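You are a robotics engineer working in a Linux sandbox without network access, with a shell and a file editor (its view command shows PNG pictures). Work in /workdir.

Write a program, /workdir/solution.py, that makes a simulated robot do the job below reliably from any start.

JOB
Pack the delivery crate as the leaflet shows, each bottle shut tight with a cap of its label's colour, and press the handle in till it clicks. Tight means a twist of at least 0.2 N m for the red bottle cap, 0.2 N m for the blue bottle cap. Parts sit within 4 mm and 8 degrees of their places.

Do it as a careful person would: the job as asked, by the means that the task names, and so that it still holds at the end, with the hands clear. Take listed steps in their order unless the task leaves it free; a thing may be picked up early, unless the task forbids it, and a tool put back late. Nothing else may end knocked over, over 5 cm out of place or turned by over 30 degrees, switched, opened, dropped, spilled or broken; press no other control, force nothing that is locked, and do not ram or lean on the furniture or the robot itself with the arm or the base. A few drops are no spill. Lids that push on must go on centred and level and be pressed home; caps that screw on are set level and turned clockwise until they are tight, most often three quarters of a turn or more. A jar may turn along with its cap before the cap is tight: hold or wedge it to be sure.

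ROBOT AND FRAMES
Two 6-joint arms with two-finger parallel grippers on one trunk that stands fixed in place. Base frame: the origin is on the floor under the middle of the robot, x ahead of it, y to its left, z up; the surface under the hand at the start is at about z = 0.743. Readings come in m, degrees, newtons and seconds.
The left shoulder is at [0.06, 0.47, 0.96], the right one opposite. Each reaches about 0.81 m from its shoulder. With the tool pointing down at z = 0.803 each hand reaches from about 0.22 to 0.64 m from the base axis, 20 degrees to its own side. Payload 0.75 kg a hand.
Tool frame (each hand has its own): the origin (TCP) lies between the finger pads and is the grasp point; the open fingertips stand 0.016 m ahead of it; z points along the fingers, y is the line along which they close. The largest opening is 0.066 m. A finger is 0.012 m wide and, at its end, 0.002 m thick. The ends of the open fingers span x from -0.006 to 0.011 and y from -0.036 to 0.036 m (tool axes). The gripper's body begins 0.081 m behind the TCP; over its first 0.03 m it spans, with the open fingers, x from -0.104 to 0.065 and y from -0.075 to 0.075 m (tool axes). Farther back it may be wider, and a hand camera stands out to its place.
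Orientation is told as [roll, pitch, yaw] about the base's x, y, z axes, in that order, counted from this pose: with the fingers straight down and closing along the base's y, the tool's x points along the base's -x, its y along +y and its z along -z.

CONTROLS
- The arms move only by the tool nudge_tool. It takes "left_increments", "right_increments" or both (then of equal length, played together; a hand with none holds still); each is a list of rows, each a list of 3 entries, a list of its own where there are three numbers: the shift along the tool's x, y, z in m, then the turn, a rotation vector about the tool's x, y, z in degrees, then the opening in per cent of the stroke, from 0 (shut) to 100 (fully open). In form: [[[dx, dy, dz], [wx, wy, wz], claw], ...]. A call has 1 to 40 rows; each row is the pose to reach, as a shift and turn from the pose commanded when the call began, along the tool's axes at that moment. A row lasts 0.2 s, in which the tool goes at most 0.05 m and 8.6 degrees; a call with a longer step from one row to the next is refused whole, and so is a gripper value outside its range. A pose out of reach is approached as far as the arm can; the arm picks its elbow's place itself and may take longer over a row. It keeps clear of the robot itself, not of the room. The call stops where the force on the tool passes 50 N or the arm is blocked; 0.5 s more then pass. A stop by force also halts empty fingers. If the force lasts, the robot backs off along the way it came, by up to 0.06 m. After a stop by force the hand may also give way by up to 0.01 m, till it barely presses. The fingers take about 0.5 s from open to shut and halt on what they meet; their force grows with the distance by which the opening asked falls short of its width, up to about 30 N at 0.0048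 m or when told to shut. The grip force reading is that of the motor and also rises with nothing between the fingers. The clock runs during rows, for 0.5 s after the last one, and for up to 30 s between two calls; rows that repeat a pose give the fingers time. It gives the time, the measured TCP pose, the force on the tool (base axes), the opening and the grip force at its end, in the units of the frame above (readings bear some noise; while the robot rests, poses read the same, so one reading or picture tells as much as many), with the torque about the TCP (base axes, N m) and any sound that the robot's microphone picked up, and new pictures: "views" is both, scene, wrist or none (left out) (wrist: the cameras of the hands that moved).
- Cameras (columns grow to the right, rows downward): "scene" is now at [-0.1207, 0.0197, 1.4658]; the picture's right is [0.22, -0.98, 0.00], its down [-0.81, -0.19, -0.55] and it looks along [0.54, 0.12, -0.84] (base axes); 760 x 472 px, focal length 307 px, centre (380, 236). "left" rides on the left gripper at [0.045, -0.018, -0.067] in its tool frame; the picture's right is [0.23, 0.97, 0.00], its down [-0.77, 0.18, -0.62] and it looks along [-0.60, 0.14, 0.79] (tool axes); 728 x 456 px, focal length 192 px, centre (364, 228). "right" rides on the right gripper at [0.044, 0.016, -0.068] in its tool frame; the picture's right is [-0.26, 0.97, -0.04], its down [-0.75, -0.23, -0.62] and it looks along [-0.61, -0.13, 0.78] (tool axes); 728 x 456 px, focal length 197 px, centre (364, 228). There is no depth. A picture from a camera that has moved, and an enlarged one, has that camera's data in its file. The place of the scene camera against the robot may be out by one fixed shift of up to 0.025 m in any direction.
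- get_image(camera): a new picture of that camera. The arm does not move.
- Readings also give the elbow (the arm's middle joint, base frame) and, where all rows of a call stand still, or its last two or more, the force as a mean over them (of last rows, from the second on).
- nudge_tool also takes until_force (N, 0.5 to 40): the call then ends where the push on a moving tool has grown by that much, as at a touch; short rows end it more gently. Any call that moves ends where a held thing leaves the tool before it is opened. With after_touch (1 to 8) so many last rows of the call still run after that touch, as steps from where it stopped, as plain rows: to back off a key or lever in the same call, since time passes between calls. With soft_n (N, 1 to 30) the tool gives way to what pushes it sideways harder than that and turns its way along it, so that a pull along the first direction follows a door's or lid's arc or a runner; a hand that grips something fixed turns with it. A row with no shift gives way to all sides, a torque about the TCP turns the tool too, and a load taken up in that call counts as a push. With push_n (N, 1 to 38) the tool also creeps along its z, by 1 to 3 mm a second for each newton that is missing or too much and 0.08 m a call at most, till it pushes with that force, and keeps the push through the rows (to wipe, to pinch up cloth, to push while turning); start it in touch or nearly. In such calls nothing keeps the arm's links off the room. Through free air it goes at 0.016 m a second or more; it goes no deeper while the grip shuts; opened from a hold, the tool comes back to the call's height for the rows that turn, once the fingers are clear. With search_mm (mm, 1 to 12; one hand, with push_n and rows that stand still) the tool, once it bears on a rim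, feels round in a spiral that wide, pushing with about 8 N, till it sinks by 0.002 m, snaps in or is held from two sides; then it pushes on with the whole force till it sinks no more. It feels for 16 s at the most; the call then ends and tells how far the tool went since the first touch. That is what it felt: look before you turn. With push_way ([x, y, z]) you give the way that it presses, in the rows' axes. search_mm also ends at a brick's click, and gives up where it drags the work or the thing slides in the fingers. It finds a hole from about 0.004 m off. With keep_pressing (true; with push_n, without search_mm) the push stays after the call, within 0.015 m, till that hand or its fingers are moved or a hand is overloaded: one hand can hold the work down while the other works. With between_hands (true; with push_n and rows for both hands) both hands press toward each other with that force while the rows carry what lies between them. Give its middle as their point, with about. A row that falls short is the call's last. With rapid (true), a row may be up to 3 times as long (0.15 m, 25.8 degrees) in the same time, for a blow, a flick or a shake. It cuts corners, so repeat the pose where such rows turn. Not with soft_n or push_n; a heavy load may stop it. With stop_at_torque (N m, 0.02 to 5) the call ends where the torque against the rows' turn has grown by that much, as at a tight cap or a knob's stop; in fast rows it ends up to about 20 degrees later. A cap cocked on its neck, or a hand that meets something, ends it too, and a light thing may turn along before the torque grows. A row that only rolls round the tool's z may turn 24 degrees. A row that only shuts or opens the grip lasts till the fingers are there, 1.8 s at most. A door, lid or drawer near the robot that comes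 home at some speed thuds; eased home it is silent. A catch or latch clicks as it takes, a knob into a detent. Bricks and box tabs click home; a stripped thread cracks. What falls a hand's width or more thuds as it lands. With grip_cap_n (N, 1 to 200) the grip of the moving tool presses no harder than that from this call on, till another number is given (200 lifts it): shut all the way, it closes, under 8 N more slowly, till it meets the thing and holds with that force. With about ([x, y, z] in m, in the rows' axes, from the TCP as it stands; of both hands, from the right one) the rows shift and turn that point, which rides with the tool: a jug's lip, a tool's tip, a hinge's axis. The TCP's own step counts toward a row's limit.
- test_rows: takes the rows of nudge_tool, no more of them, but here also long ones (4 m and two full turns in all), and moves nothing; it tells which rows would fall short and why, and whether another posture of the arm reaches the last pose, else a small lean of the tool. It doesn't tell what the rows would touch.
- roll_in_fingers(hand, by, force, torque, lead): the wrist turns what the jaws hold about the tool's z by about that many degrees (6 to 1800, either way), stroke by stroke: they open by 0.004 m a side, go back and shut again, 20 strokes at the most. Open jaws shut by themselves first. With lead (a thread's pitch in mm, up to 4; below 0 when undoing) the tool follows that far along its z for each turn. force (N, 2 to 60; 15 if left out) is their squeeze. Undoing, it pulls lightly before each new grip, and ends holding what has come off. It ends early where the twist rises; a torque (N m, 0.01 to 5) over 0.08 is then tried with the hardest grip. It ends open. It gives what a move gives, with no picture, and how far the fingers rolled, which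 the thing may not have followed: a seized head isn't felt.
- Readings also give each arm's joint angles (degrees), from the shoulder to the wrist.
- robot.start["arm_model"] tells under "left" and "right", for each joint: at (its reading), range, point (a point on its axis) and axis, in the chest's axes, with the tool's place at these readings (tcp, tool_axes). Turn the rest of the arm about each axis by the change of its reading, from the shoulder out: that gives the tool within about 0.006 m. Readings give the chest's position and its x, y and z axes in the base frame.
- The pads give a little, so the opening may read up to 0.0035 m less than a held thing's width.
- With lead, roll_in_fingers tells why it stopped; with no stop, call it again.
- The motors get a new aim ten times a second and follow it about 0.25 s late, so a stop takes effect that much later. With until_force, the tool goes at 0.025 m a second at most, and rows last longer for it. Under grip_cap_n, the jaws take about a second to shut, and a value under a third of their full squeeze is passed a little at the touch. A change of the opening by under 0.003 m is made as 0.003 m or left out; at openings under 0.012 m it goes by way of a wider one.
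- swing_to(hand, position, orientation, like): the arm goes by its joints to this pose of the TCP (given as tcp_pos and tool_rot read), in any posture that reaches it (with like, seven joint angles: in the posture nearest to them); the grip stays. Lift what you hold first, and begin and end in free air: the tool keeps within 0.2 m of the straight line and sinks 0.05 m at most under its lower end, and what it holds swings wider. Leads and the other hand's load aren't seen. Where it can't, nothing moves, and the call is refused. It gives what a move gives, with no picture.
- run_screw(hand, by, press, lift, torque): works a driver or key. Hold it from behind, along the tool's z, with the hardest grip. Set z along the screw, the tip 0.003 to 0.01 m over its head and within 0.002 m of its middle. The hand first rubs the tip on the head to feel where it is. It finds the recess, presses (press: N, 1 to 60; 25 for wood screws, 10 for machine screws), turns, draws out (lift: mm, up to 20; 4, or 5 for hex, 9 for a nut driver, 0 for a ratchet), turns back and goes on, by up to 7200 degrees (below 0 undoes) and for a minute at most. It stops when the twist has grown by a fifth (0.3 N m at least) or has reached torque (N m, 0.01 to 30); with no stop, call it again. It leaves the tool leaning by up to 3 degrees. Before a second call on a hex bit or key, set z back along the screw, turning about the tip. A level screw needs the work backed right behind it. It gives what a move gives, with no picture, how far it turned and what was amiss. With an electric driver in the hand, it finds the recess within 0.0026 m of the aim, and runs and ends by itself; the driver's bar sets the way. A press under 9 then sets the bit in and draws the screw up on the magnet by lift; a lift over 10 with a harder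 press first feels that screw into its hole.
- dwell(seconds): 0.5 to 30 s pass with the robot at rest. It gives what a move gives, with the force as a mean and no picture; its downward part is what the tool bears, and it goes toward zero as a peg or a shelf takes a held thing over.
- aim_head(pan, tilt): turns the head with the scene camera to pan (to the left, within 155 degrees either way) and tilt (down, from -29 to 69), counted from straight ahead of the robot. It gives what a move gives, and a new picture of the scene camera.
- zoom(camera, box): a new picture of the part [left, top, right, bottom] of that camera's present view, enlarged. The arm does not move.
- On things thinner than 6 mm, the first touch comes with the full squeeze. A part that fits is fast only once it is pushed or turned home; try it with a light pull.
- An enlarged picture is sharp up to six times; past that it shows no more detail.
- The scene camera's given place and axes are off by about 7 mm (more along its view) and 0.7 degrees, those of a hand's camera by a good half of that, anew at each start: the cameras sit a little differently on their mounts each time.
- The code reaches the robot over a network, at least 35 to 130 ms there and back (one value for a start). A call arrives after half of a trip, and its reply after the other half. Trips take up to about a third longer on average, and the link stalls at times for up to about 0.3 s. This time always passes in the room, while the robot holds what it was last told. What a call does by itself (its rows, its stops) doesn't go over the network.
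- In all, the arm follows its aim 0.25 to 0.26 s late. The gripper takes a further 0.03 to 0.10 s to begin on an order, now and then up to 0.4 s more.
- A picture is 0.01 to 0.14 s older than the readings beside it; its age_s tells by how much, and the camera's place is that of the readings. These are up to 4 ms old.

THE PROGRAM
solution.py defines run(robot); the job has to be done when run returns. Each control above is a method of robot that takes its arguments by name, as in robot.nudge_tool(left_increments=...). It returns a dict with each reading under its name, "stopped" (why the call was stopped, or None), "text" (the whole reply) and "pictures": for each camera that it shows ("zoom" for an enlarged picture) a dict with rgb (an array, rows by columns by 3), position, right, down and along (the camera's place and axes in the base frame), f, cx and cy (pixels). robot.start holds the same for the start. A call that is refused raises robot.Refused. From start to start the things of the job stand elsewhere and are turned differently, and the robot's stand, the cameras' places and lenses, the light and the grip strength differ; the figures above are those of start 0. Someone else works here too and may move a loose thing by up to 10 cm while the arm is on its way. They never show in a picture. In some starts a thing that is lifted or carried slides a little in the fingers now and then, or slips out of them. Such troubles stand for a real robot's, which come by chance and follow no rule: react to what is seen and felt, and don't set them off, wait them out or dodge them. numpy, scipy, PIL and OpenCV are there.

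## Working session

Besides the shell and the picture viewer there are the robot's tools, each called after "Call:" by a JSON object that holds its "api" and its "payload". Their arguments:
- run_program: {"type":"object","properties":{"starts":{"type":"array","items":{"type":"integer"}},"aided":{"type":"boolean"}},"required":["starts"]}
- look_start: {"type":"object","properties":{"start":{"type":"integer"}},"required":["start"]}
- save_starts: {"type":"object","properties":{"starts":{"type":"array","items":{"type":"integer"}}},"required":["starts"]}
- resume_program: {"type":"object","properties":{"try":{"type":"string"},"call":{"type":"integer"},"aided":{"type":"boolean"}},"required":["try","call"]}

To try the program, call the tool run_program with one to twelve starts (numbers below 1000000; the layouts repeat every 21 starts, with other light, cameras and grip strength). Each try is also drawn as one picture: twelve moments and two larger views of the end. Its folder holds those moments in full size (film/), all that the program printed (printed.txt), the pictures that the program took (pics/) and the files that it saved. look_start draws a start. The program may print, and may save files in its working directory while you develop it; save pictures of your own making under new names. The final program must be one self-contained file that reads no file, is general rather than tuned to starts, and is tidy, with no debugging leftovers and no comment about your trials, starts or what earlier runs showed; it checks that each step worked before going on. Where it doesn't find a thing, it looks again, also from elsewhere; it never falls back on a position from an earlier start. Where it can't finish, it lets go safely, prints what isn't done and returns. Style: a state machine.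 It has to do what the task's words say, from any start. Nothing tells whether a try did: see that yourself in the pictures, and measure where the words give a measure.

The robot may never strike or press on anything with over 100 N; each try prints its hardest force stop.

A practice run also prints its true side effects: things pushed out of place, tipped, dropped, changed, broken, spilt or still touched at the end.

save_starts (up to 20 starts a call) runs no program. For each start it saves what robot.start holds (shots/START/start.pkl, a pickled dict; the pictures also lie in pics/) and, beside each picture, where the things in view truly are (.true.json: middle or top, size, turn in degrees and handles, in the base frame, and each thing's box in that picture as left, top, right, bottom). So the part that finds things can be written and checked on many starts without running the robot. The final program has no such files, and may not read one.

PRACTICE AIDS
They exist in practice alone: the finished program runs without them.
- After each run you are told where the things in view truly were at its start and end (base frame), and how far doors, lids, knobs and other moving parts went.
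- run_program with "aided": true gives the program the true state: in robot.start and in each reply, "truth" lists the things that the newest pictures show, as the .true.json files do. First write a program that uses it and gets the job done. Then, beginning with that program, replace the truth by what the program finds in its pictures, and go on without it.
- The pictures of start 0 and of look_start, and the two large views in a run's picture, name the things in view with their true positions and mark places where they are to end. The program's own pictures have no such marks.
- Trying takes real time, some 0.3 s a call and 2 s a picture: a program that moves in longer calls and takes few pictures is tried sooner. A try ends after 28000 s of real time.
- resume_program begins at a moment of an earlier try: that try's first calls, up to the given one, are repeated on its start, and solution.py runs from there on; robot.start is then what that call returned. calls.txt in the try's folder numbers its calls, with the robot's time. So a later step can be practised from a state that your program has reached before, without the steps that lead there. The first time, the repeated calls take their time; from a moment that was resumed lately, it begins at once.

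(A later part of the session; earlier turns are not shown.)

```bash
cd /workdir && cat src/planner.py
```

```text
# ---------------------------------------------------------------- planning

@dataclass
class Pinch:
    """Where the pads may take a shape (mm): the point between them, the way they close, the width there, and what speaks against it."""
    point: tuple
    way: np.ndarray
    width: float
    cost: float = 0.0
    bite: float = 7.0


def around(point, diameter, cost=0.0):
    return [Pinch(point, rot(Z * angle * DEG) @ X, diameter, cost) for angle in range(0, 180, 15)]


PINCHES = {LONG_DIVIDER: [Pinch((x, 0, z), Y, 6, abs(x) / 80 + (z > 35)) for x in (0, -38, 38) for z in (35, 42)],
           SHORT_DIVIDER: [Pinch((x, 0, z), Y, 6, abs(x) / 80 + (z > 35)) for x in (-24, 24, -36, 36) for z in (35, 42)],
           ICE_PACK: [Pinch((0, 0, 73), rot(Z * skew * DEG) @ Y, 25.6, abs(skew) / 10) for skew in (0, -12, 12, -24, 24, -35, 35)]
           + [Pinch((0, 0, 73), rot(Z * skew * DEG) @ X, 53.6, 0.5 + abs(skew) / 10) for skew in (0, -12, 12)],
           HANDLE: [Pinch((0, 0, 161.3), rot(X * lean * DEG) @ Y, 19.7, 0, 14) for lean in range(-30, 31, 15)]
           + [Pinch((x, 0, 161.3), Z, 19.7, 2, 6) for x in (0, -35, 35)] + [Pinch((x, 0, 115), X, 8.5, 2.5, 5) for x in (-91.8, 91.8)],
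           CRATE: [Pinch((0, y, 54), Y, 11.4) for y in (-64.2, 64.2)] + [Pinch((x, y, 54), X, 11.1) for x in (-81.3, 81.3) for y in (-35, 35)],
           **{shape: around((0, 0, 126), 30) for shape in BOTTLE.values()},
           **{shape: around((0, 0, 11), 35.4) for shape in CAP.values()}}
SMALL_THINGS = ICE_PACK, *BOTTLE.values(), *CAP.values()
REACH, STANDOFF, CAP_OPENING = 0.598, 0.05, 0.05
COMMON_GROUND, MEETING_POINT = (0.35, 0.0), (0.30, 0.0, 1.02)


@dataclass(eq=False)
class Grip:
    """A hand's pose T in a thing's frame."""
    arm: Arm
    T: np.ndarray
    width: float
    cost: float
    opening: float = STROKE


@dataclass
class Carry:
    """A thing, its grip and the frame that it is brought to; there the other hand may take it over."""
    thing: Body
    grip: Grip
    goal: Frame
    cost: float
    onward: "Carry" = None


def pinch_point(thing):
    return np.multiply(PINCHES[thing.shape][0].point, MM)


def strain(arm, poses, *rises):
    """What it costs an arm to hold these poses, and so much above them; without bound where it cannot."""
    worst = 0
    for rise in rises:
        q = arm.joints(pose(Z * rise) @ poses)
        room = np.minimum(q - JOINT_LOW, JOINT_HIGH - q)
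        cost = np.exp(-np.abs(room) / (12 * DEG)).sum(-1) + 0.2 * q[..., 3] ** 2 + 0.03 * q[..., 5] ** 2
        worst = np.maximum(worst, np.where(room.min(-1) > 0, cost, np.inf))
    return worst + 1.5 * (1 + poses[..., 2, 2])


def backed_off(T, distance):
    return T @ pose(-Z * distance)


def crowding(gap):
    return math.inf if gap < 0.5 * MM else 1.5 * math.exp(-gap / (4 * MM))


def can_meet(a, b):
    """Whether two grips on a thing are far enough apart for one hand to take it from the other."""
    return a.arm is not b.arm and all(norm((a.T - b.T) @ (0, 0, z, 1)) > gap for z, gap in ((-0.1, 0.14), (0.01, 0.024)))


def cheapest(bounds, checked):
    """Check the entries of a table of least costs in their order, for a while; gives the best carry that the checks yield."""
    best, patience = None, 400
    for index in zip(*np.unravel_index(np.argsort(bounds, axis=None), bounds.shape)):
        if bounds[index] >= (best.cost if best else math.inf) or patience < 0:
            break
        carry = checked(bounds[index], *index)
        if carry:
            patience -= 8 if best else 1
            best = carry if carry.cost < (best.cost if best else math.inf) else best
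    return best


class Planner:
    """Chooses arms, grips and ways through the air."""

    def __init__(self, place):
        self.place, self.failed = place, []

    def grips_for(self, thing):
        grips = []
        for pinch, sign, angle in itertools.product(PINCHES[thing.shape], (-1, 1), range(0, 360, 10)):
            way = sign * pinch.way
            along = rot(way * angle * DEG) @ (X if abs(way[2]) > 0.1 else Z)
            T = pose(np.multiply(pinch.point, MM * thing.scale), np.c_[np.cross(way, along), way, along]) @ pose(pinch.bite * MM * Z - TIP)
            grips += [Grip(arm, T, pinch.width * MM * thing.scale, pinch.cost) for arm in self.place.rig.arms]
        for grip, carry in itertools.product(grips, self.failed):
            grip.cost += 1.5 * (carry.thing.shape is thing.shape and carry.grip.arm is grip.arm and norm(carry.grip.T - grip.T) < 0.4)
        return grips

    def reaching(self, grips, frames, *rises):
        """The strain of each grip on a thing in each frame; without bound where the hand would be in the table."""
        costs, places = np.empty((len(grips), len(frames))), np.array([frame.pose for frame in frames]).reshape(-1, 4, 4)
        corners = np.vstack([part.point(part.shape.corners) for part in self.place.rig.left.gripper(Frame(np.eye(4)), 0.03)])
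        for arm in self.place.rig.arms:
            rows = [k for k, grip in enumerate(grips) if grip.arm is arm]
            poses = places @ np.array([grips[k].T for k in rows]).reshape(-1, 1, 4, 4)
            lowest = (poses[..., 2, :3] @ corners[ConvexHull(corners).vertices].T).min(-1) + poses[..., 2, 3]
            costs[rows] = np.where(lowest > self.place.table.T[2, 3], strain(arm, poses, *rises), np.inf)
        return costs

    def within_reach(self, thing, frames, *rises):
        """The grips that reach a thing in some of the frames, and their costs in each."""
        grips = self.grips_for(thing)
        costs = self.reaching(grips, frames, *rises) + [[grip.cost] for grip in grips]
        rows = np.flatnonzero(np.isfinite(costs).any(1))
        return [grips[k] for k in rows], costs[rows]

    def hand_gap(self, arm, T, opening, obstacles):
        """The gap around an open hand that comes up to T to take or leave a thing."""
        gap = math.inf
        for distance in (0, 0.02, STANDOFF):
            if gap > 0:
                gap = min(gap, self.place.clearance(arm.gripper(Frame(backed_off(T, distance)), opening), obstacles))
        return gap

    def taking(self, thing, grip, obstacles):
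        """The cost of the crowding around a grip; sets the opening to come with."""
        T, best = thing.pose @ grip.T, math.inf
        if grip.width < STROKE - 6 * MM and min(thing.gap(part) for part in grip.arm.gripper(Frame(T), STROKE)) > 1 * MM:
            for opening in np.minimum(STROKE, grip.width + np.array([0.024, 0.014, 0.008, 0.036])):
                play = min([(opening - grip.width) / 2] + [thing.gap(part) for part in grip.arm.gripper(Frame(T), opening)[:2]])
                if crowding(play) + 0.1 < best:
                    cost = crowding(play) + crowding(self.hand_gap(grip.arm, T, opening, obstacles))
                    best, grip.opening = min((best, grip.opening), (cost, opening))
        return best

    def leaving(self, thing, grip, frame):
        return crowding(self.hand_gap(grip.arm, frame.pose @ grip.T, grip.width + 0.008, self.place.obstacles(thing)))

    def can_take(self, thing, obstacles):
        grips, costs = self.within_reach(thing, [thing], 0, 0.03)
        return any(self.taking(thing, grips[k], obstacles) < 1.5 for k in np.argsort(costs[:, 0])[:200])

    def carry(self, thing, goals, drop, extra_costs=0.0):
        """The best way to bring a thing plumb down by drop into one of the goal frames, or None."""
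        grips, costs = self.within_reach(thing, [thing], 0, 0.03)
        taking = functools.cache(lambda g: self.taking(thing, grips[g], self.place.obstacles(thing)))

        def checked(cost, g, k):
            return taking(g) < math.inf and Carry(thing, grips[g], goals[k], cost + taking(g) + self.leaving(thing, grips[g], goals[k]))

        return cheapest(costs + self.reaching(grips, goals, 0, drop) + extra_costs, checked)

    def relay(self, thing, goals, drop, in_air):
        """The best way to one of the goals with a change of grip, on the table or from hand to hand; or None."""
        firsts, takes = self.within_reach(thing, [thing], 0, 0.03)
        seconds, puts = self.within_reach(thing, goals, 0, drop)
        if in_air:
            turns = Rotation.random(600, random_state=0).as_matrix()
            spots, tolls = [Frame(pose(MEETING_POINT, R) @ pose(-thing.shape.middle * thing.scale)) for R in turns], np.zeros(600)
            there, onward = (0.4 * self.reaching(grips, spots, 0) for grips in (firsts, seconds))
        else:
            spots, tolls = self.place.free_spots(thing, pinch_point(thing), COMMON_GROUND)
            there, onward = (self.reaching(grips, spots, 0, 0.03) for grips in (firsts, seconds))
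        taking = functools.cache(lambda g: self.taking(thing, firsts[g], self.place.obstacles(thing)))
        leaving = functools.cache(lambda grip, frame: self.leaving(thing, grip, frame))

        def checked(_, g, h):
            goal, s = goals[puts[h].argmin()], (there[g] + onward[h] + tolls).argmin()
            cost = takes[g, 0] + there[g, s] + tolls[s] + onward[h, s] + puts[h].min() + taking(g) + leaving(seconds[h], goal) + 1
            if cost == math.inf:
                return None
            change = leaving(firsts[g], spots[s]) + leaving(seconds[h], spots[s])
            tolls[s] += min(change, 3) / 10
            if not in_air:
                return Carry(thing, firsts[g], spots[s], cost + change)
            seconds[h].opening = min(STROKE, seconds[h].width + 0.024)
            giver = firsts[g].arm.gripper(Frame(firsts[g].T, spots[s]), firsts[g].width + 0.02)
            change += 3 * crowding(self.hand_gap(seconds[h].arm, spots[s].pose @ seconds[h].T, seconds[h].opening, giver) - 6 * MM)
            return Carry(thing, firsts[g], spots[s], cost + change, Carry(thing, seconds[h], goal, 0))

        costs = np.array([(row + tolls + onward).min(1, initial=math.inf) for row in there]).reshape(len(firsts), len(seconds))
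        if in_air:
            costs += [[0 if can_meet(a, b) else math.inf for b in seconds] for a in firsts] or 0
        return cheapest(costs + takes + puts.min(1), checked)

    def set_aside(self, thing, avoided):
        """The best way to bring a thing onto a free spot away from another thing, or None. The crate is only pushed a little."""
        if thing.shape is CRATE:
            spots = self.place.crate_shifts()
            gaps = np.array([Body(CRATE, spot.pose, None, thing.scale).gap(avoided, 0.1) for spot in spots])
            return self.carry(thing, spots, 0, np.where(gaps > thing.gap(avoided, 0.1) + 5 * MM, -80 * gaps, np.inf))
        spots, tolls = self.place.free_spots(thing, pinch_point(thing), np.add(COMMON_GROUND, (0, 0.5 * thing.middle[1])))
        apart = np.array([norm((spot.pose[:3, 3] - avoided.middle)[:2]) for spot in spots]) - avoided.radius
        return self.carry(thing, spots, 0.02, tolls + 8 * np.exp(-apart / 0.06))

    def put_back(self, arm):
        """A way to put a held thing down on the table."""
        thing, grip = arm.load, Grip(arm, inverse(arm.load.T), arm.width + 3 * MM, 0)
        spots, tolls = self.place.free_spots(thing, pinch_point(thing), np.add(COMMON_GROUND, (0, 0.4 * arm.shoulder[1])))
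        carry = cheapest(self.reaching([grip], spots, 0, 0.02)[0] + tolls,
                         lambda cost, k: Carry(thing, grip, spots[k], cost + self.leaving(thing, grip, spots[k])))
        if not carry:
            raise Setback(f"there is no place to put the {thing.shape.name} down")
        return carry

    def stroke(self, cap):
        """An arm, its hand's first pose from a cap's middle and the degrees of a clockwise stroke: as long and as upright as can be."""
        best, point = (math.inf, None), cap.point(pinch_point(cap))
        for tilt, sign, arm in itertools.product((0, 10, 15, 20, 25, 30, 35, 40, 45), (1, -1), self.place.rig.arms):
            if tilt / 15 + 0.7 >= best[0]:
                break
            turns = np.array([pose(rotation=tool_axes(-heading * DEG, sign * tilt * DEG)) @ pose(-PAD) for heading in range(0, 360, 10)])
            poses, obstacles = pose(point) @ turns, self.place.obstacles(cap, cap.parent)
            costs, rolls = strain(arm, poses, 0, 0.025), arm.joints(poses)[:, 5]
            for k in np.flatnonzero(np.isfinite(costs)):
                costs[k] += crowding(self.place.clearance(arm.gripper(Frame(poses[k]), CAP_OPENING), obstacles) - 3 * MM)
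            for first, count in itertools.product(range(36), range(4, 19)):
                rows = (first + np.arange(count + 1)) % 36
                cost = tilt / 15 + 12 / count + costs[rows].max()
                if cost < best[0] and np.abs(np.diff(rolls[rows])).max() < 1:
                    best = cost, arm, turns[first], 10 * count
        if best[1] is None:
            raise Setback(f"no hand can turn the {cap.shape.name}")
        return best[1:]

    def push(self, thing, point, opening):
        """An arm, and the pose in a thing's frame in which its fingertips, astride its x, rest on a point of it."""
        leans = itertools.product(range(-60, 61, 10), range(-20, 21, 10), (0, math.pi))
        touches = np.array([pose(point, rot(X * aside * DEG) @ tool_axes(heading, tilt * DEG)) @ pose(-TIP) for tilt, aside, heading in leans])
        options = [(cost + 2 * abs(touch[1, 2]), arm, touch) for arm in self.place.rig.arms
                   for cost, touch in zip(strain(arm, thing.pose @ touches, -0.02, 0.02), touches)]
        for cost, arm, touch in sorted(options, key=lambda option: option[0]):
            if cost < math.inf and self.hand_gap(arm, thing.pose @ touch, opening, self.place.obstacles(thing)) > 4 * MM:
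                return arm, touch
        raise Setback(f"no hand can press the {thing.shape.name}")

    def gap_at(self, arm, q, obstacles):
        hand = Frame(arm.tool(q))
        movers = arm.gripper(hand, max(arm.width, arm.opening)) + arm.limbs(q)[1:]
        if arm.load:
            movers.append(Body(arm.load.shape, arm.load.T, hand, arm.load.scale))
        return self.place.clearance(movers, obstacles)

    def route(self, arm, end):
        """Joint angles that lead the arm through free air to those of end, no higher than needed. Bottles stay upright."""
        def rising(q, level, retreat):
            """Corners from q up to a level: plumb as far as the arm reaches, then toward the shoulder."""
            T = arm.tool(q)
            wrist = apply(T, -HAND * Z) - arm.linkage.base
            radius, rise = norm(wrist[:2]), max(0, level - T[2, 3])
            plumb = np.clip(math.sqrt(max(0, REACH ** 2 - radius ** 2)) - wrist[2], 0, rise)
            needed = max(0, radius - math.sqrt(REACH ** 2 - (wrist[2] + rise) ** 2))
            moves = (plumb, 0), (rise, needed), (rise, max(needed, min(retreat, radius - 0.25)))
            return [arm.joints(shifted(T, Z * up - unit(wrist * (1, 1, 0)) * back)) for up, back in moves]

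        obstacles, legs = self.place.obstacles(arm.load) + self.place.rig.other(arm).parts(), {}
        ends = [(arm.tool(q)[:3, 3], self.gap_at(arm, q, obstacles)) for q in (arm.q, end)]
        may_tip = not (arm.load and arm.load.shape in BOTTLE.values())

        def is_free(q):
            wanted = min(gap - 1.5 * MM + 0.08 * norm((arm.tool(q)[:3, 3] - point) * (1, 1, 0.1)) for point, gap in ends)
            return self.gap_at(arm, q, obstacles) >= min(wanted, 0.012)

        def leg(a, b):
            key = tuple(np.r_[a, b].round(4))
            if key not in legs:
                legs[key] = None
                for move in [arm.swing] + [arm.sweep] * may_tip:
                    steps = move(a, b, 0.012)
                    if steps and all(is_free(q) for k in (2, 0, 1, 3) for q in steps[k::4]):
                        legs[key] = steps[::-3][::-1] + [b]
                        break
            return legs[key]

        lowest = min(point[2] for point, _ in ends)
        for retreat, level in itertools.product((0, 0.08, 0.2), np.arange(lowest, max(1.15, lowest + 0.1), 0.02)):
            corners = np.array(rising(arm.q, level, retreat) + rising(end, level, retreat)[::-1])
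            if not may_tip and np.any(corners != corners.clip(JOINT_LOW - 2 * DEG, JOINT_HIGH + 2 * DEG)):
                continue
            corners = [arm.q, *corners.clip(JOINT_LOW - 2 * DEG, JOINT_HIGH + 2 * DEG), end]
            pairs = [(a, b) for a, b in zip(corners, corners[1:]) if np.abs(a - b).max() > 1e-4]
            if all(leg(a, b) for a, b in pairs):
                return [q for a, b in pairs for q in leg(a, b)] or [end]
        raise Setback(f"the {arm.side} arm has no free way")
```

```bash
cd /workdir && cat src/job.py
```

```text
# ---------------------------------------------------------------- the job

PATIENCE = 6
TIGHT, CAP_PITCH = 0.2, 3 * MM


@dataclass(eq=False)
class Seat:
    """A place that the leaflet shows: in mm on the crate or on another seat's thing, and how deep the part goes in."""
    shape: Shape
    at: tuple
    yaw: float
    depth: float
    drop: float
    host: "Seat" = None
    thing: Body = None
    done: bool = False


def leaflet():
    """The leaflet's steps in their order, each with its seats."""
    bottles = [Seat(BOTTLE[colour], (48 * end, 30.8 * s, FLOOR), 0, 56, 105) for colour, end in ((RED, -1), (BLUE, 1)) for s in (-1, 1)]
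    return [[Seat(LONG_DIVIDER, (0, 0, FLOOR), 0, 56, 72)],
            [Seat(SHORT_DIVIDER, (17 * s, 0, FLOOR), 90 * DEG, 56, 72) for s in (-1, 1)],
            [Seat(ICE_PACK, (0, 30.8 * s, FLOOR), 90 * DEG, 56, 72) for s in (-1, 1)],
            bottles,
            [Seat(CAP[bottle.shape.colour], (0, 0, 127), 0, 11, 30, bottle) for bottle in bottles],
            [Seat(HANDLE, (0, 0, 27.5), 0, 38, 58)]]


def slip_spread(shape, first=False):
    """How a held thing may lie off its supposed pose, in the tool's axes."""
    flat = np.r_[3 * MM, 0.3 * MM * first, 3 * MM, 0.6 * DEG * first, 4 * DEG, 0.4 * DEG * first]
    return flat if shape in DIVIDERS else np.maximum(flat, loose(0.5 * MM, 2 * DEG))


class Job:
    """The state machine. Each state is a method that gives the next one."""

    def __init__(self, robot):
        self.rig = Rig(robot)
        self.place = Workplace(self.rig)
        self.planner = Planner(self.place)
        self.steps, self.seat, self.carry = leaflet(), None, None
        self.seats, self.tries, self.giving_up, self.unfound = sum(self.steps, []), 0, False, set()

    @property
    def arm(self):
        return self.carry.grip.arm

    @property
    def mm(self):
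        return MM * self.place.crate.scale

    def host_of(self, seat):
        return seat.host.thing if seat.host else self.place.crate

    def goals_for(self, seat):
        count = seat.shape.symmetry or 24
        return [Frame(upright(*np.multiply(seat.at, self.mm), seat.yaw + 2 * math.pi * k / count), self.host_of(seat))
                for k in range(count)]

    def loose_things(self, shape):
        return [thing for thing in self.place.all_of(shape) if all(thing is not seat.thing for seat in self.seats)]

    def travel(self, arm, q):
        arm.trim = np.eye(4)
        arm.follow(self.planner.route(arm, q))

    def park(self, arm):
        if not arm.at_home:
            self.travel(arm, arm.home)
            if not arm.load:
                arm.set_jaws(STROKE)

    def hand_at(self, height, shift=0.0, dip=0.0):
        """The hand's pose that holds the load so high over its goal, shifted and dipping toward the goal's x."""
        return shifted(self.carry.goal.pose, Z * height) @ pose(X * shift, rot(Y * dip)) @ inverse(self.arm.load.T)

    def load_offset(self):
        return step_to(self.carry.goal.pose, self.carry.thing.pose)

    def run(self, state):
        setbacks = collections.Counter()
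        while state:
            try:
                state = state()
            except Setback as setback:
                print(f"{state.__name__}: {setback}")
                setbacks[self.seat] += 1
                self.planner.failed += [self.carry] * (state in (self.grasp, self.bring, self.enter, self.sink))
                self.giving_up = setbacks[self.seat] >= PATIENCE
                state = self.recover if setbacks[self.seat] < PATIENCE + 3 else self.report

    def survey(self):
        for arm in self.rig.arms:
            arm.follow(arm.sweep(arm.q, arm.home))
        self.place.survey()
        return self.plan

    def unblocking(self, thing):
        """A carry that takes away what keeps the hands from a thing, or None."""
        place = self.place
        movable = [other for other in place.things if other.parent is place.table and other is not thing and other.shape in SMALL_THINGS]
        for other in sorted(movable + [place.crate] * (not self.steps[0][0].thing), key=lambda other: other.gap(thing, 0.2))[:4]:
            if self.planner.can_take(thing, place.obstacles(thing, other)) and (carry := self.planner.set_aside(other, thing)):
                return carry
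        return None

    def clearing(self):
        """A carry that frees a cap which no hand could take once the bottles stand in the crate, or None."""
        place, planner = self.place, self.planner
        bottles = [Body(seat.shape, self.goals_for(seat)[0].T, place.crate, place.crate.scale) for seat in self.steps[3]]
        for cap in self.loose_things(CAP[RED]) + self.loose_things(CAP[BLUE]):
            later = [thing for thing in place.obstacles(cap) if thing.shape not in (ICE_PACK, *DIVIDERS, *BOTTLE.values())]
            if not planner.can_take(cap, later + bottles) and (carry := planner.set_aside(cap, place.crate) or self.unblocking(cap)):
                return carry
        return None

    def filling(self, seat):
        """The best carry that fills a seat or brings a thing nearer to it, or None."""
        planner, things, aim = self.planner, self.loose_things(seat.shape), (self.goals_for(seat), seat.drop * self.mm)
        carries = [planner.carry(thing, *aim) for thing in things]
        if not any(carry and carry.cost < 4 for carry in carries):
            ways = [False] * (seat.shape in SMALL_THINGS) + [True] * (seat.shape in (HANDLE, *DIVIDERS))
            carries += [planner.relay(thing, *aim, in_air) for thing in things for in_air in ways]
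        if not any(carries):
            carries = [self.unblocking(thing) for thing in things]
        return min(filter(None, carries), key=lambda carry: carry.cost, default=None)

    def plan(self):
        seats = next(filter(None, ([seat for seat in step if not seat.done] for step in self.steps)), None)
        if not seats or self.giving_up:
            return self.inspect
        self.seat = max(seats, key=lambda seat: bool(seat.thing) + min(norm(self.goals_for(seat)[0].pose[:3, 3] - arm.shoulder)
                                                                       for arm in self.rig.arms))
        if self.seat.thing:
            return self.tighten if self.seat.host else self.press
        self.place.take_stock()
        if set(self.place.missing()) - self.unfound:
            return self.search
        self.carry = not any(seat.thing for seat in self.steps[3]) and self.clearing() or self.filling(self.seat)
        if not self.carry:
            raise Setback(f"no hand can bring the {self.seat.shape.name}")
        return self.approach

    def search(self):
        for arm in self.rig.arms:
            self.park(arm)
        for farther in (False, True):
            if self.place.missing():
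                self.place.search(farther)
        self.unfound = set(self.place.missing())
        if not self.loose_things(self.seat.shape):
            self.unfound = set()
            raise Setback(f"the {self.seat.shape.name} is not in sight")
        return self.plan

    def approach(self):
        arm, thing, grip = self.arm, self.carry.thing, self.carry.grip
        other = self.rig.other(arm)
        if not other.load:
            self.park(other)
        arm.opening = grip.opening
        self.travel(arm, arm.joints(backed_off(thing.pose @ grip.T, STANDOFF)))
        spread = loose(2 * MM, 2 * DEG) if other.load else sliding(3 * MM, 3 * DEG * bool(thing.shape.symmetry), 0.5 * MM)
        before = thing.skin
        if self.place.sight(arm, thing, spread) < 0.5:
            if not other.load:
                self.place.things.remove(thing)
            raise Setback(f"the {thing.shape.name} is not where it was")
        return self.grasp if other.load or np.abs(thing.skin - before).max() < 5 * MM else self.plan

    def grasp(self):
        arm, thing, grip = self.arm, self.carry.thing, self.carry.grip
        T, giver = thing.pose @ grip.T, self.rig.other(arm)
        arm.glide(backed_off(T, 0.03), T, speed=0.04)
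        if not -4.5 * MM < arm.set_jaws(0) - grip.width < 2.5 * MM + 0.012 * (thing.shape is ICE_PACK):
            raise Setback(f"the fingers missed the {thing.shape.name}")
        thing.put(thing.pose, arm.hand)
        thing.T[1, 3] -= apply(thing.T @ grip.T, PAD)[1]
        arm.load = thing
        if giver.load:
            self.let_go(giver, 0.02)
            self.park(giver)
        else:
            arm.glide(shifted(arm.hand.T, 0.025 * Z), speed=0.05)
        self.place.sight(arm, thing, slip_spread(thing.shape, True))
        return self.bring

    def bring(self):
        self.travel(self.arm, self.arm.joints(self.hand_at(0 if self.carry.onward else self.hover)))
        if self.carry.onward:
            self.carry = self.carry.onward
            return self.approach
        self.tries, self.rig.clicked = 0, False
        return self.enter if self.depth else self.set_down

    @property
    def depth(self):
        return self.seat.depth * self.mm if self.carry.goal.rides_on(self.place.crate) else 0.0

    @property
    def hover(self):
        return self.depth + 16 * MM

    def look_at_load(self):
        return self.place.sight(self.arm, self.arm.load, slip_spread(self.arm.load.shape), *[self.place.crate] * bool(self.depth))

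    def again(self, state, trouble):
        self.tries += 1
        if self.tries > 4:
            raise Setback(f"the {self.carry.thing.shape.name} {trouble}")
        return state

    def set_down(self):
        self.look_at_load()
        self.arm.glide(self.hand_at(0), speed=0.02)
        self.arm.glide(self.hand_at(-1 * MM), speed=0.002, press=3)
        return self.release

    def foot_height(self):
        """How high the highest corner of the load's foot is over the goal."""
        load = self.carry.thing
        foot = load.shape.corners[load.shape.corners[:, 2] < load.shape.low[2] + 1 * MM]
        return load.point(foot)[:, 2].max() - self.carry.goal.pose[2, 3]

    def enter(self):
        """Bring the load's foot past the rim. A divider turns in the fingers if its far end catches, so that end leads, clear of its wall."""
        arm, depth = self.arm, self.depth
        self.look_at_load()
        far_end = -math.copysign(arm.load.shape in DIVIDERS, apply(inverse(arm.load.T), PAD)[0])

        def at(height, lead):
            dip = 2.5 * MM * lead * far_end
            return self.hand_at(depth + height * MM + abs(dip), -1.6 * MM * lead * far_end, dip / arm.load.shape.high[0])

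        for poses in ([at(10, 1)], [at(3, 1)], [at(-5, 1), at(-7, 0.5), at(-11, 0)]):
            arm.glide(*poses, speed=0.012)
        self.look_at_load()
        if self.foot_height() < depth - 4.5 * MM:
            return self.sink
        arm.glide(shifted(arm.hand.T, 0.015 * Z), self.hand_at(self.hover), speed=0.04)
        return self.again(self.enter, "catches on the rim")

    def sink(self):
        """Lower the load in steps till it bears on its seat."""
        arm = self.arm
        for height in np.linspace(self.load_offset()[2], 0, 2 + int(max(0, self.load_offset()[2]) / 0.016))[1:]:
            arm.glide(self.hand_at(height), speed=0.025)
            if self.load_offset()[2] > height + 6 * MM:
                break
        else:
            arm.glide(self.hand_at(-2 * MM), speed=0.005, press=4)
        self.look_at_load()
        if self.foot_height() < 3 * MM:
            return self.release
        arm.glide(shifted(self.hand_at(self.foot_height() + 5 * MM), rot(Z * 2.4 * self.tries) @ X * 1.5 * MM), speed=0.02)
        return self.again(self.sink, "does not go home")

    def let_go(self, arm, play):
        arm.load = None
        arm.follow([arm.q])
        arm.set_jaws(arm.width + play)
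        arm.glide(backed_off(arm.hand.T, STANDOFF), speed=0.06)

    def release(self):
        arm, thing, goal = self.arm, self.carry.thing, self.carry.goal
        thing.put(shifted(goal.pose, Z * max(0, self.load_offset()[2])) if self.depth else self.place.laid_down(thing), goal.parent)
        self.let_go(arm, 0.012)
        if self.depth:
            self.seat.thing, self.seat.done = thing, thing.shape in (ICE_PACK, *DIVIDERS, *BOTTLE.values())
            self.check_seat(arm)
        else:
            self.place.sight(arm, thing, sliding(3 * MM, 3 * DEG))
        return self.plan

    def tighten(self):
        """Screw a cap down stroke by stroke, till the twist is far over the mark, or over it while the pads slip or the crate turns."""
        cap = self.seat.thing
        arm, first, stroke = self.planner.stroke(cap)

        def at(angle, rise=0.0):
            return pose(cap.point(pinch_point(cap)) + Z * rise, rot(-Z * angle * DEG)) @ first

        def turn(start, end, pitch=0.0):
            angles = np.linspace(start, end, 2 + int(abs(end - start) / 8))[1:]
            arm.follow([arm.joints(at(angle, -pitch * (0.3 + angle / 360))) for angle in angles])
            return arm.twist

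        def sunk():
            return self.goals_for(self.seat)[0].T[2, 3] - cap.T[2, 3]

        self.park(self.rig.other(arm))
        arm.opening = CAP_OPENING
        self.travel(arm, arm.joints(at(0, 0.025)))
        self.check_seat(arm)
        arm.glide(at(0), speed=0.03)
        crate, friction, turned, stiff, tight = self.place.crate.pose, [], 0, [], False
        while not tight:
            if turned > 900:
                raise Setback(f"the {cap.shape.name} does not get tight")
            friction.append(turn(0, 5))
            if abs(arm.set_jaws(0) - 35 * self.mm) > 4 * MM:
                raise Setback(f"the fingers missed the {cap.shape.name}")
            angle, twist = 5, 0
            while angle < stroke and not tight:
                step = min(stroke - angle, 5 if stiff or twist > 0.6 * TIGHT else 12 if turned > 330 or sunk() > 2.8 * MM else 30)
                twist = turn(angle, angle + step, CAP_PITCH) - np.mean(friction)
                angle, turned = angle + step, turned + step
                if twist > 1.15 * TIGHT:
                    stiff.append(twist)
                    self.check_seat(arm)
                    tight = twist > 2.5 * TIGHT or len(stiff) > 9 or step_to(crate, self.place.crate.pose)[5] < -2.5 * DEG
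            arm.set_jaws(CAP_OPENING)
            self.check_seat(arm)
            if not tight:
                friction.append(-turn(angle, 0))
        arm.glide(at(angle, 0.025), speed=0.05)
        if sunk() < 1.2 * MM and turned < 250:
            raise Setback(f"the {cap.shape.name} binds before it is down")
        print(f"the {cap.shape.name} is tight at {max(stiff):.2f} N m")
        self.seat.done = True
        return self.plan

    def press(self):
        """Lean on the handle's bar with the fingertips, harder and harder, till it clicks."""
        handle = self.seat.thing
        arm, touch = self.planner.push(handle, Z * 169.8 * self.mm, 0.01)
        self.park(self.rig.other(arm))
        arm.opening = 0.01
        self.travel(arm, arm.joints(shifted(handle.pose @ touch, 0.02 * Z)))
        self.check_seat(arm)
        for height in (8 * MM, 0):
            arm.glide(shifted(handle.pose @ touch, Z * height), speed=0.02)
        for force in range(10, 43, 4):
            self.seat.done = self.rig.clicked
            arm.lean(force)
            if self.seat.done or norm(step_to(handle.pose @ touch, arm.hand.T)[:3]) > 0.012:
                break
        self.seat.done = self.rig.clicked
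        arm.lean(0)
        arm.glide(shifted(arm.hand.T, 0.025 * Z), speed=0.04)
        if not self.seat.done:
            raise Setback("the handle did not click")
        print("the handle has clicked in")
        return self.plan

    def check_seat(self, arm):
        """Look at the thing in the present seat. Where it is gone or stands proud, the seat counts as empty again."""
        seat, thing = self.seat, self.seat.thing
        shown = self.place.sight(arm, thing, sliding(0.7 * MM, 0.6 * DEG, 2.5 * MM), self.place.crate)
        offset = thing.pose[:3, 3] - self.goals_for(seat)[0].pose[:3, 3]
        if shown < 0.3 or offset[2] > 4 * MM or norm(offset) > (10 if seat.host else 5) * MM:
            seat.thing, seat.done = None, False
            if shown < 0.3:
                self.place.things.remove(thing)
            raise Setback(f"the {thing.shape.name} does not sit in its place")

    def recover(self):
        """After a setback: take the empty hands away, and put down what is still held."""
        if self.place.ground is None:
            return self.report if self.giving_up else self.survey
        for arm in self.rig.arms:
            if arm.load and arm.set_jaws(0) < 2.5 * MM:
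                self.place.things.remove(arm.load)
                arm.load = None
            if not arm.load and not arm.at_home:
                arm.set_jaws(min(STROKE, arm.width + 0.012))
                arm.glide(backed_off(arm.hand.T, 0.02), speed=0.05)
                self.park(arm)
        for arm in self.rig.arms:
            if arm.load:
                self.carry = self.planner.put_back(arm)
                return self.bring
        return self.plan

    def inspect(self):
        """With the hands clear, look once more at the parts that show."""
        for arm in self.rig.arms:
            self.park(arm)
        for self.seat in self.steps[4] + self.steps[5]:
            if self.seat.done:
                self.check_seat(self.rig.left)
        return self.report

    def report(self):
        undone = [seat.shape.name for seat in self.seats if not seat.done]
        print("not done: " + ", ".join(undone) if undone else "the crate is packed")


def run(robot):
    job = Job(robot)
    job.run(job.survey)
```

```bash
cd /workdir && cat exp/e19.py exp/trace.py exp/e11.py build.sh tools/dev.py tools/common.py; ls runs; df -h . | tail -1; nproc; free -m
```

```text
def run(robot):
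    R=Rec(robot); job=Job(R); instrument(R,job,pics=False,save=False); job.survey(); w=job.place
    rnd=np.random.default_rng(int(w.crate.middle[0]*1e5)); job.seat=job.seats[0]
    for shape in (CAP[RED],CAP[BLUE],DIVIDERS[rnd.integers(2)],ICE_PACK,BOTTLE[RED],BOTTLE[BLUE],HANDLE):
        try:
            t=w.all_of(shape)[0]; job.carry=job.planner.carry(t,[Frame(t.T,w.table)],.03)
            if not job.carry: continue
            job.approach(); job.grasp(); a=job.arm; T=a.hand.T
            way=(w.crate.middle-t.middle)*(1,1,0); f=min(1,rnd.uniform(0,.16)/norm(way)); h=rnd.uniform(.05,.07)
            job.travel(a,a.joints(shifted(T,way*f+Z*h))); a.opening=STROKE; a.load=None; w.things.remove(t)
            a.glide(shifted(a.hand.T,unit(way)*.05+Z*.03),speed=.12); a.set_jaws(STROKE); a.glide(shifted(a.hand.T,Z*.04-unit(a.hand.T[:3,3]-a.shoulder)*.03)); job.park(a)
        except Setback as e:
            for a in job.rig.arms:
                if a.load: w.things.remove(a.load); a.load=None
                a.set_jaws(STROKE); job.park(a)
    save_state((job,'search'),'drop.pkl'); open('n.txt','w').write(str(R.n))
    w.take_stock(); w.overview()
    for a in job.rig.arms: job.rig.shoot(a)
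    for a in job.rig.arms: list(w.tour(a))
    for t in R.truth:
        if t['name'] in TRUE_SHAPES and all(norm(b.middle-t['centre'])>.01 for b in w.things): w.rig.shoot(None,w.rig.box_around(np.array(box(.12,.12,.08))+t['centre']))

# ---- dev tracing: writes trace.txt, overlays and state pickles
import re, resource, traceback
def T_(*a): print(re.sub(r'-?\b0\.0\b','0',re.sub(r'\[ ','[',re.sub(r'(?<=\S) +',' ',' '.join(map(str,(_R.n,*a)))))),file=_TR,flush=True)
def short(b): return ''.join(x[0] for x in b.shape.name.upper().split())
STATES='survey plan search approach grasp bring set_down enter sink release tighten press recover inspect report'.split()
_KEEP={}
def _wrap(cls,name,make):
    o=_KEEP.setdefault((cls,name),cls.__dict__[name]); f=make(o)
    if not isinstance(f,property): f.__name__=name
    setattr(cls,name,f)
class Halt(BaseException): pass
def instrument(R,job,pics=True,out='trace.txt',stop=lambda job,name:False,save=True):
    global _R,_TR; _R=R; _TR=open(out,'w') if out else sys.stdout
    np.set_printoptions(precision=1,floatmode='fixed'); last=[]
    def off(): return rel(job.carry.thing,job.carry.goal.pose) if job.carry else np.ones(6)*999
    def err(w,t):
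        B=true_bodies(R.last.get('truth') or [],w.crate.scale); c=[b for b in B if b.shape is CRATE]; m=[b for b in B if b.shape is t.shape and norm(b.middle-t.middle)<.03]
        if not(c and m): return ''
        b=min(m,key=lambda b:norm(b.middle-t.middle)); d=((t.middle-w.crate.middle)-(np.array(b.centre)-c[0].middle))/MM
        return 'ERR %s'%d.round().astype(int) if abs(d).max()>2.2+2*(t.shape in (HANDLE,ICE_PACK)) else 'ok'
    def look(o):
        def f(*a): last[:]=o(*a); return list(last)
        return f
    def sight(o):
        def f(w,arm,t,sp,*hosts):
            before={b:b.T for b in (t,*hosts)}; r=o(w,arm,t,sp,*hosts); tr=step_to(np.eye(4),arm.trim)[:3]/MM
            T_(' fit %.2f'%r,err(w,t),*['%s%s'%(short(b),d if b is t else d[[0,1,5]]) for b in before if abs(d:=step_to(np.eye(4),inverse(before[b])@b.T)/UN).max()>.9],*['trim',tr]*int(abs(tr).max()>2),('off %s'%off()) if job.carry and job.carry.thing is t and norm(off()[:3])<100 else '')
            if pics: cv2.imwrite('a%d.jpg'%R.n,np.hstack([overlay(p,w.things,w.things)[:456] for p in last]),[cv2.IMWRITE_JPEG_QUALITY,92])
            last.clear(); return r
        return f
    def follow(o):
        def f(a,path,**k):
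            r=o(a,path,**k); e=step_to(a.tool(path[-1]),a.hand.T)/UN; near=a.load and norm(off()[:3])<100
            if abs(e).max()>3.5 or near or abs(a.force).max()>12: T_(' move',*(['off',off()] if near else ['err',e]),'F',a.force.round().astype(int),'w %.1f'%(a.width/MM))
            return r
        return f
    def set_jaws(o):
        def f(a,w):
            r=o(a,w)
            if not w: T_(' shut %.1f'%(a.width/MM))
            return r
        return f
    def twist(o):
        def f(a): v=o.fget(a); print('%.0f'%(v*100),end=' ',file=_TR); return v
        return property(f)
    def call(o):
        def f(s,c,**k):
            r=o(s,c,**k)
            if r.get('heard') or r.get('stopped'): T_(' !!',r.get('heard') or '',r.get('stopped') or '')
            return r
        return f
    def stock(o):
        def f(w,*a):
            b={t:t.middle for t in w.things}; o(w,*a)
            for t in b:
                if t not in w.things: T_(' !! gone',short(t),(b[t]/MM).round())
                elif norm(t.middle-b[t])>3*MM: T_(' !! shifted',short(t),(t.middle-b[t])/MM)
            for t in w.things:
                if t not in b: T_(' !! found',short(t),(t.middle/MM).round(),'lean %.0f'%(lean_of(t.pose)/DEG),err(w,t))
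        return f
    def state(o):
        def f(j):
            name=o.__name__; c=j.carry
            if save: save_state((j,name),'s%d.pkl'%R.n) if not os.path.exists('s%d.pkl'%R.n) else 0
            if stop(j,name): raise Halt
            T_(name.upper(),*([c.grip.arm.side,short(c.thing),'cost %.1f open %.0f'%(c.cost,c.grip.opening/MM),'tilt %.0f %.0f'%(180-lean_of(c.thing.pose@c.grip.T)/DEG,180-lean_of(c.goal.pose@c.grip.T)/DEG),j.seat.at if j.depth else 'air' if c.onward else 'table'] if name=='approach' else []))
            try: return o(j)
            except Setback as e: T_(' !! SETBACK',e); raise
        return f
    def stroke(o):
        def f(p,cap): r=o(p,cap); T_(' stroke',r[0].side,'tilt %.0f'%(180-lean_of(r[1])/DEG),r[2]); return r
        return f
    for cls,name,make in [(Workplace,'look',look),(Workplace,'sight',sight),(Workplace,'take_stock',stock),(Workplace,'search',stock),(Arm,'follow',follow),(Arm,'set_jaws',set_jaws),(Arm,'twist',twist),(Rig,'call',call),(Planner,'stroke',stroke)]+[(Job,n,state) for n in STATES]: _wrap(cls,name,make)
def drive(R,job,state='survey'):
    try: job.run(getattr(job,state))
    except Halt: pass
    except Exception: T_('!! CRASH',traceback.format_exc()); raise
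    finally:
        u=resource.getrusage(0); T_('!! end %.0fs cpu %.0fs %.0f MB'%(time.time()-R.t0,u.ru_utime+u.ru_stime,u.ru_maxrss/1024),'undone',sum(not s.done for s in job.seats))
def resume(robot,run,n,**k):
    R=Rec(robot); R.n=n; job,name=load_state(f'/workdir/runs/{run}/s{n}.pkl',R); instrument(R,job,**k); return R,job,name
def tr(R,name,near=None):
    c=[x for x in R.last.get('truth') or [] if name in x['name']]
    if near is not None and c: c=[min(c,key=lambda x:norm(np.subtract(x['centre'],near)))]
    return [(x['centre'],x['yaw'],x['tilt']) for x in c]
def run(robot):
    R=Rec(robot); job=Job(R); instrument(R,job,pics=False); drive(R,job)
#!/bin/bash
# build.sh            -> final solution.py ; build.sh eN -> dev build with exp/rec.py and exp/eN.py
cd /workdir
cat $(for m in $(cat src/ORDER); do echo src/$m.py; done) > solution.py
if [ -n "$1" ]; then cat exp/rec.py tools/common.py >> solution.py; for e in "$@"; do cat exp/$e.py >> solution.py; done; fi
python3 -m py_compile solution.py && wc -l solution.py
import sys,pickle,os,time,json
sys.path.insert(0,'/workdir/tools')
for _m in open('/workdir/src/ORDER').read().split():
    exec(compile(open(f'/workdir/src/{_m}.py').read(),f'src/{_m}.py','exec'))
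np.set_printoptions(suppress=True,linewidth=200,precision=2)
exec(open('/workdir/tools/common.py').read())
exec(open('/workdir/exp/rec.py').read())
def read_log(run):
    f=open(f'/workdir/runs/{run}/log.pkl','rb'); L=[]
    while True:
        try: L.append(pickle.load(f))
        except (EOFError,pickle.UnpicklingError): return L
def fat(r):
    r=dict(r)
    if r.get('pictures'): r['pictures']={k:{**v,'rgb':cv2.imdecode(v['rgb'],1)} for k,v in r['pictures'].items()}
    return r
class Diverged(BaseException): pass
class Replay:
    class Refused(Exception): pass
    def __init__(s,run,n=0): s.L=read_log(run); s.n=n; s.start=s.last=fat(s.L[0][2]); s.truth=s.start.get('truth'); s.t0=time.time()
    def __getattr__(s,n):
        def f(**k):
            s.n+=1
            if s.n>=len(s.L) or s.L[s.n][0]!=n: raise Diverged((s.n,n))
            r=fat(s.L[s.n][2])
            if 'refused' in r: raise s.Refused(r['refused'])
            if r.get('truth'): s.truth=r['truth']
            if 'time' in r: s.last=r
            return r
        return f
exec(open('/workdir/exp/trace.py').read())
def replay(run,n,first=None):
    import glob
    first=min(int(os.path.basename(f)[1:-4]) for f in glob.glob(f'/workdir/runs/{run}/s[0-9]*.pkl')) if first is None else first
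    R=Replay(run,n-first); job,name=load_state(f'/workdir/runs/{run}/s{n}.pkl',R); return R,job,getattr(job,name)
SCALES=np.array([1.,1.057,0.93,0.972,0.936,1.027,0.94,0.954,1.02,1.007,1.021,0.953,0.908,0.915,0.941,0.968,0.915,0.924,0.93,1.051,0.926])*1.024
TRUE_SHAPES={'long divider':LONG_DIVIDER,'short divider':SHORT_DIVIDER,'ice pack':ICE_PACK,'black coffee bottle':BOTTLE[RED],'milk coffee bottle':BOTTLE[BLUE],'red bottle cap':CAP[RED],'blue bottle cap':CAP[BLUE],'carrying handle':HANDLE,'delivery crate':CRATE,'slotted stand':STAND}
def true_bodies(things,s):
    out=[]
    for t in things:
        if t['name'] not in TRUE_SHAPES: continue
        sh=TRUE_SHAPES[t['name']]; yaw=t['yaw']*DEG+(math.pi/2 if sh is ICE_PACK else 0)
        R=rot(Z*yaw)
        if sh is HANDLE and t['tilt']>45: R=R@rot(X*math.pi/2)
        p=np.array(t['centre'])-R@sh.middle*s
        if sh is not HANDLE: p[2]=t['foot_top_z'][0]+0.0003
        out.append(Body(sh,pose(p,R),scale=s)); out[-1].centre=t['centre']
    return out
def overlay(pic,bodies,scene,k=1,gain=1.5,reach=2.5):
    im=cv2.resize(np.clip(pic.rgb*gain*100/pic.level,0,255).astype(np.uint8)[...,::-1],None,fx=k,fy=k,interpolation=cv2.INTER_CUBIC)
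    for b in bodies:
        o=Outline(b,pic,scene,2000)
        if not len(o.local): continue
        px=pic.project(b.point(o.local))[0]; off,sure=o.match(reach)
        for p,f,s,bd in zip(px,off,sure,o.border):
            c=((0,255,0) if bd else (255,255,0)) if s>0.2 and abs(f)<1.5 else (255,0,255)
            q=np.round((p+0.5)*k-0.5).astype(int)
            im[q[1]:q[1]+1+(k>1),q[0]:q[0]+1+(k>1)]=c
    return im
def sheet(ims,cols,name,sc=1):
    ims=[cv2.resize(i,None,fx=sc,fy=sc,interpolation=cv2.INTER_AREA) for i in ims]
    h=max(i.shape[0] for i in ims);w=max(i.shape[1] for i in ims)
    ims=[cv2.copyMakeBorder(i,0,h-i.shape[0],0,w-i.shape[1],0) for i in ims]
    while len(ims)%cols: ims.append(np.zeros_like(ims[0]))
    cv2.imwrite(name,np.vstack([np.hstack(ims[i:i+cols]) for i in range(0,len(ims),cols)]))
SH={'left':np.array([.06,.47,.96]),'right':np.array([.06,-.47,.96])}
def load(s,run='007'):
    L=pickle.load(open(f'runs/{run}_start{s}/log.pkl','rb')); T={}
    for _,_,r in L:
        for t in r.get('truth') or []:
            if not any(k[0]==t['name'] and norm(np.subtract(k[1],t['centre']))<.01 for k in T): T[(t['name'],tuple(t['centre']))]=t
    return L,list(T.values())
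003_start0
005_start0
006_start0
007_start0
007_start1
007_start10
007_start11
007_start12
007_start13
007_start14
007_start15
007_start16
007_start17
007_start18
007_start19
007_start2
007_start20
007_start3
007_start4
007_start5
007_start6
007_start7
007_start8
007_start9
008_start11
008_start12
008_start13
008_start14
008_start15
008_start16
008_start17
008_start18
008_start19
008_start20
009_start0
009_start4
009_start9
010_start0
011_start1
012_start5
013_start12
013_start3
014_start3
015_start3
016_start15
016_start3
017_start3
018_start3
019_start15
020_start15
021_start15
022_start15
023_start3
024_start3
025_start3
026_start0
026_start1
026_start2
026_start4
027_start1
028_start1
029_start1
030_start10
030_start11
030_start12
030_start5
030_start6
030_start7
030_start8
030_start9
031_start13
031_start14
031_start15
031_start16
031_start17
031_start18
031_start19
031_start20
/dev/vda        252G   12G   70G  14% /
2
               total        used        free      shared  buff/cache   available
Mem:            3983         371        3338          13         519        3612
Swap:              0           0           0
```

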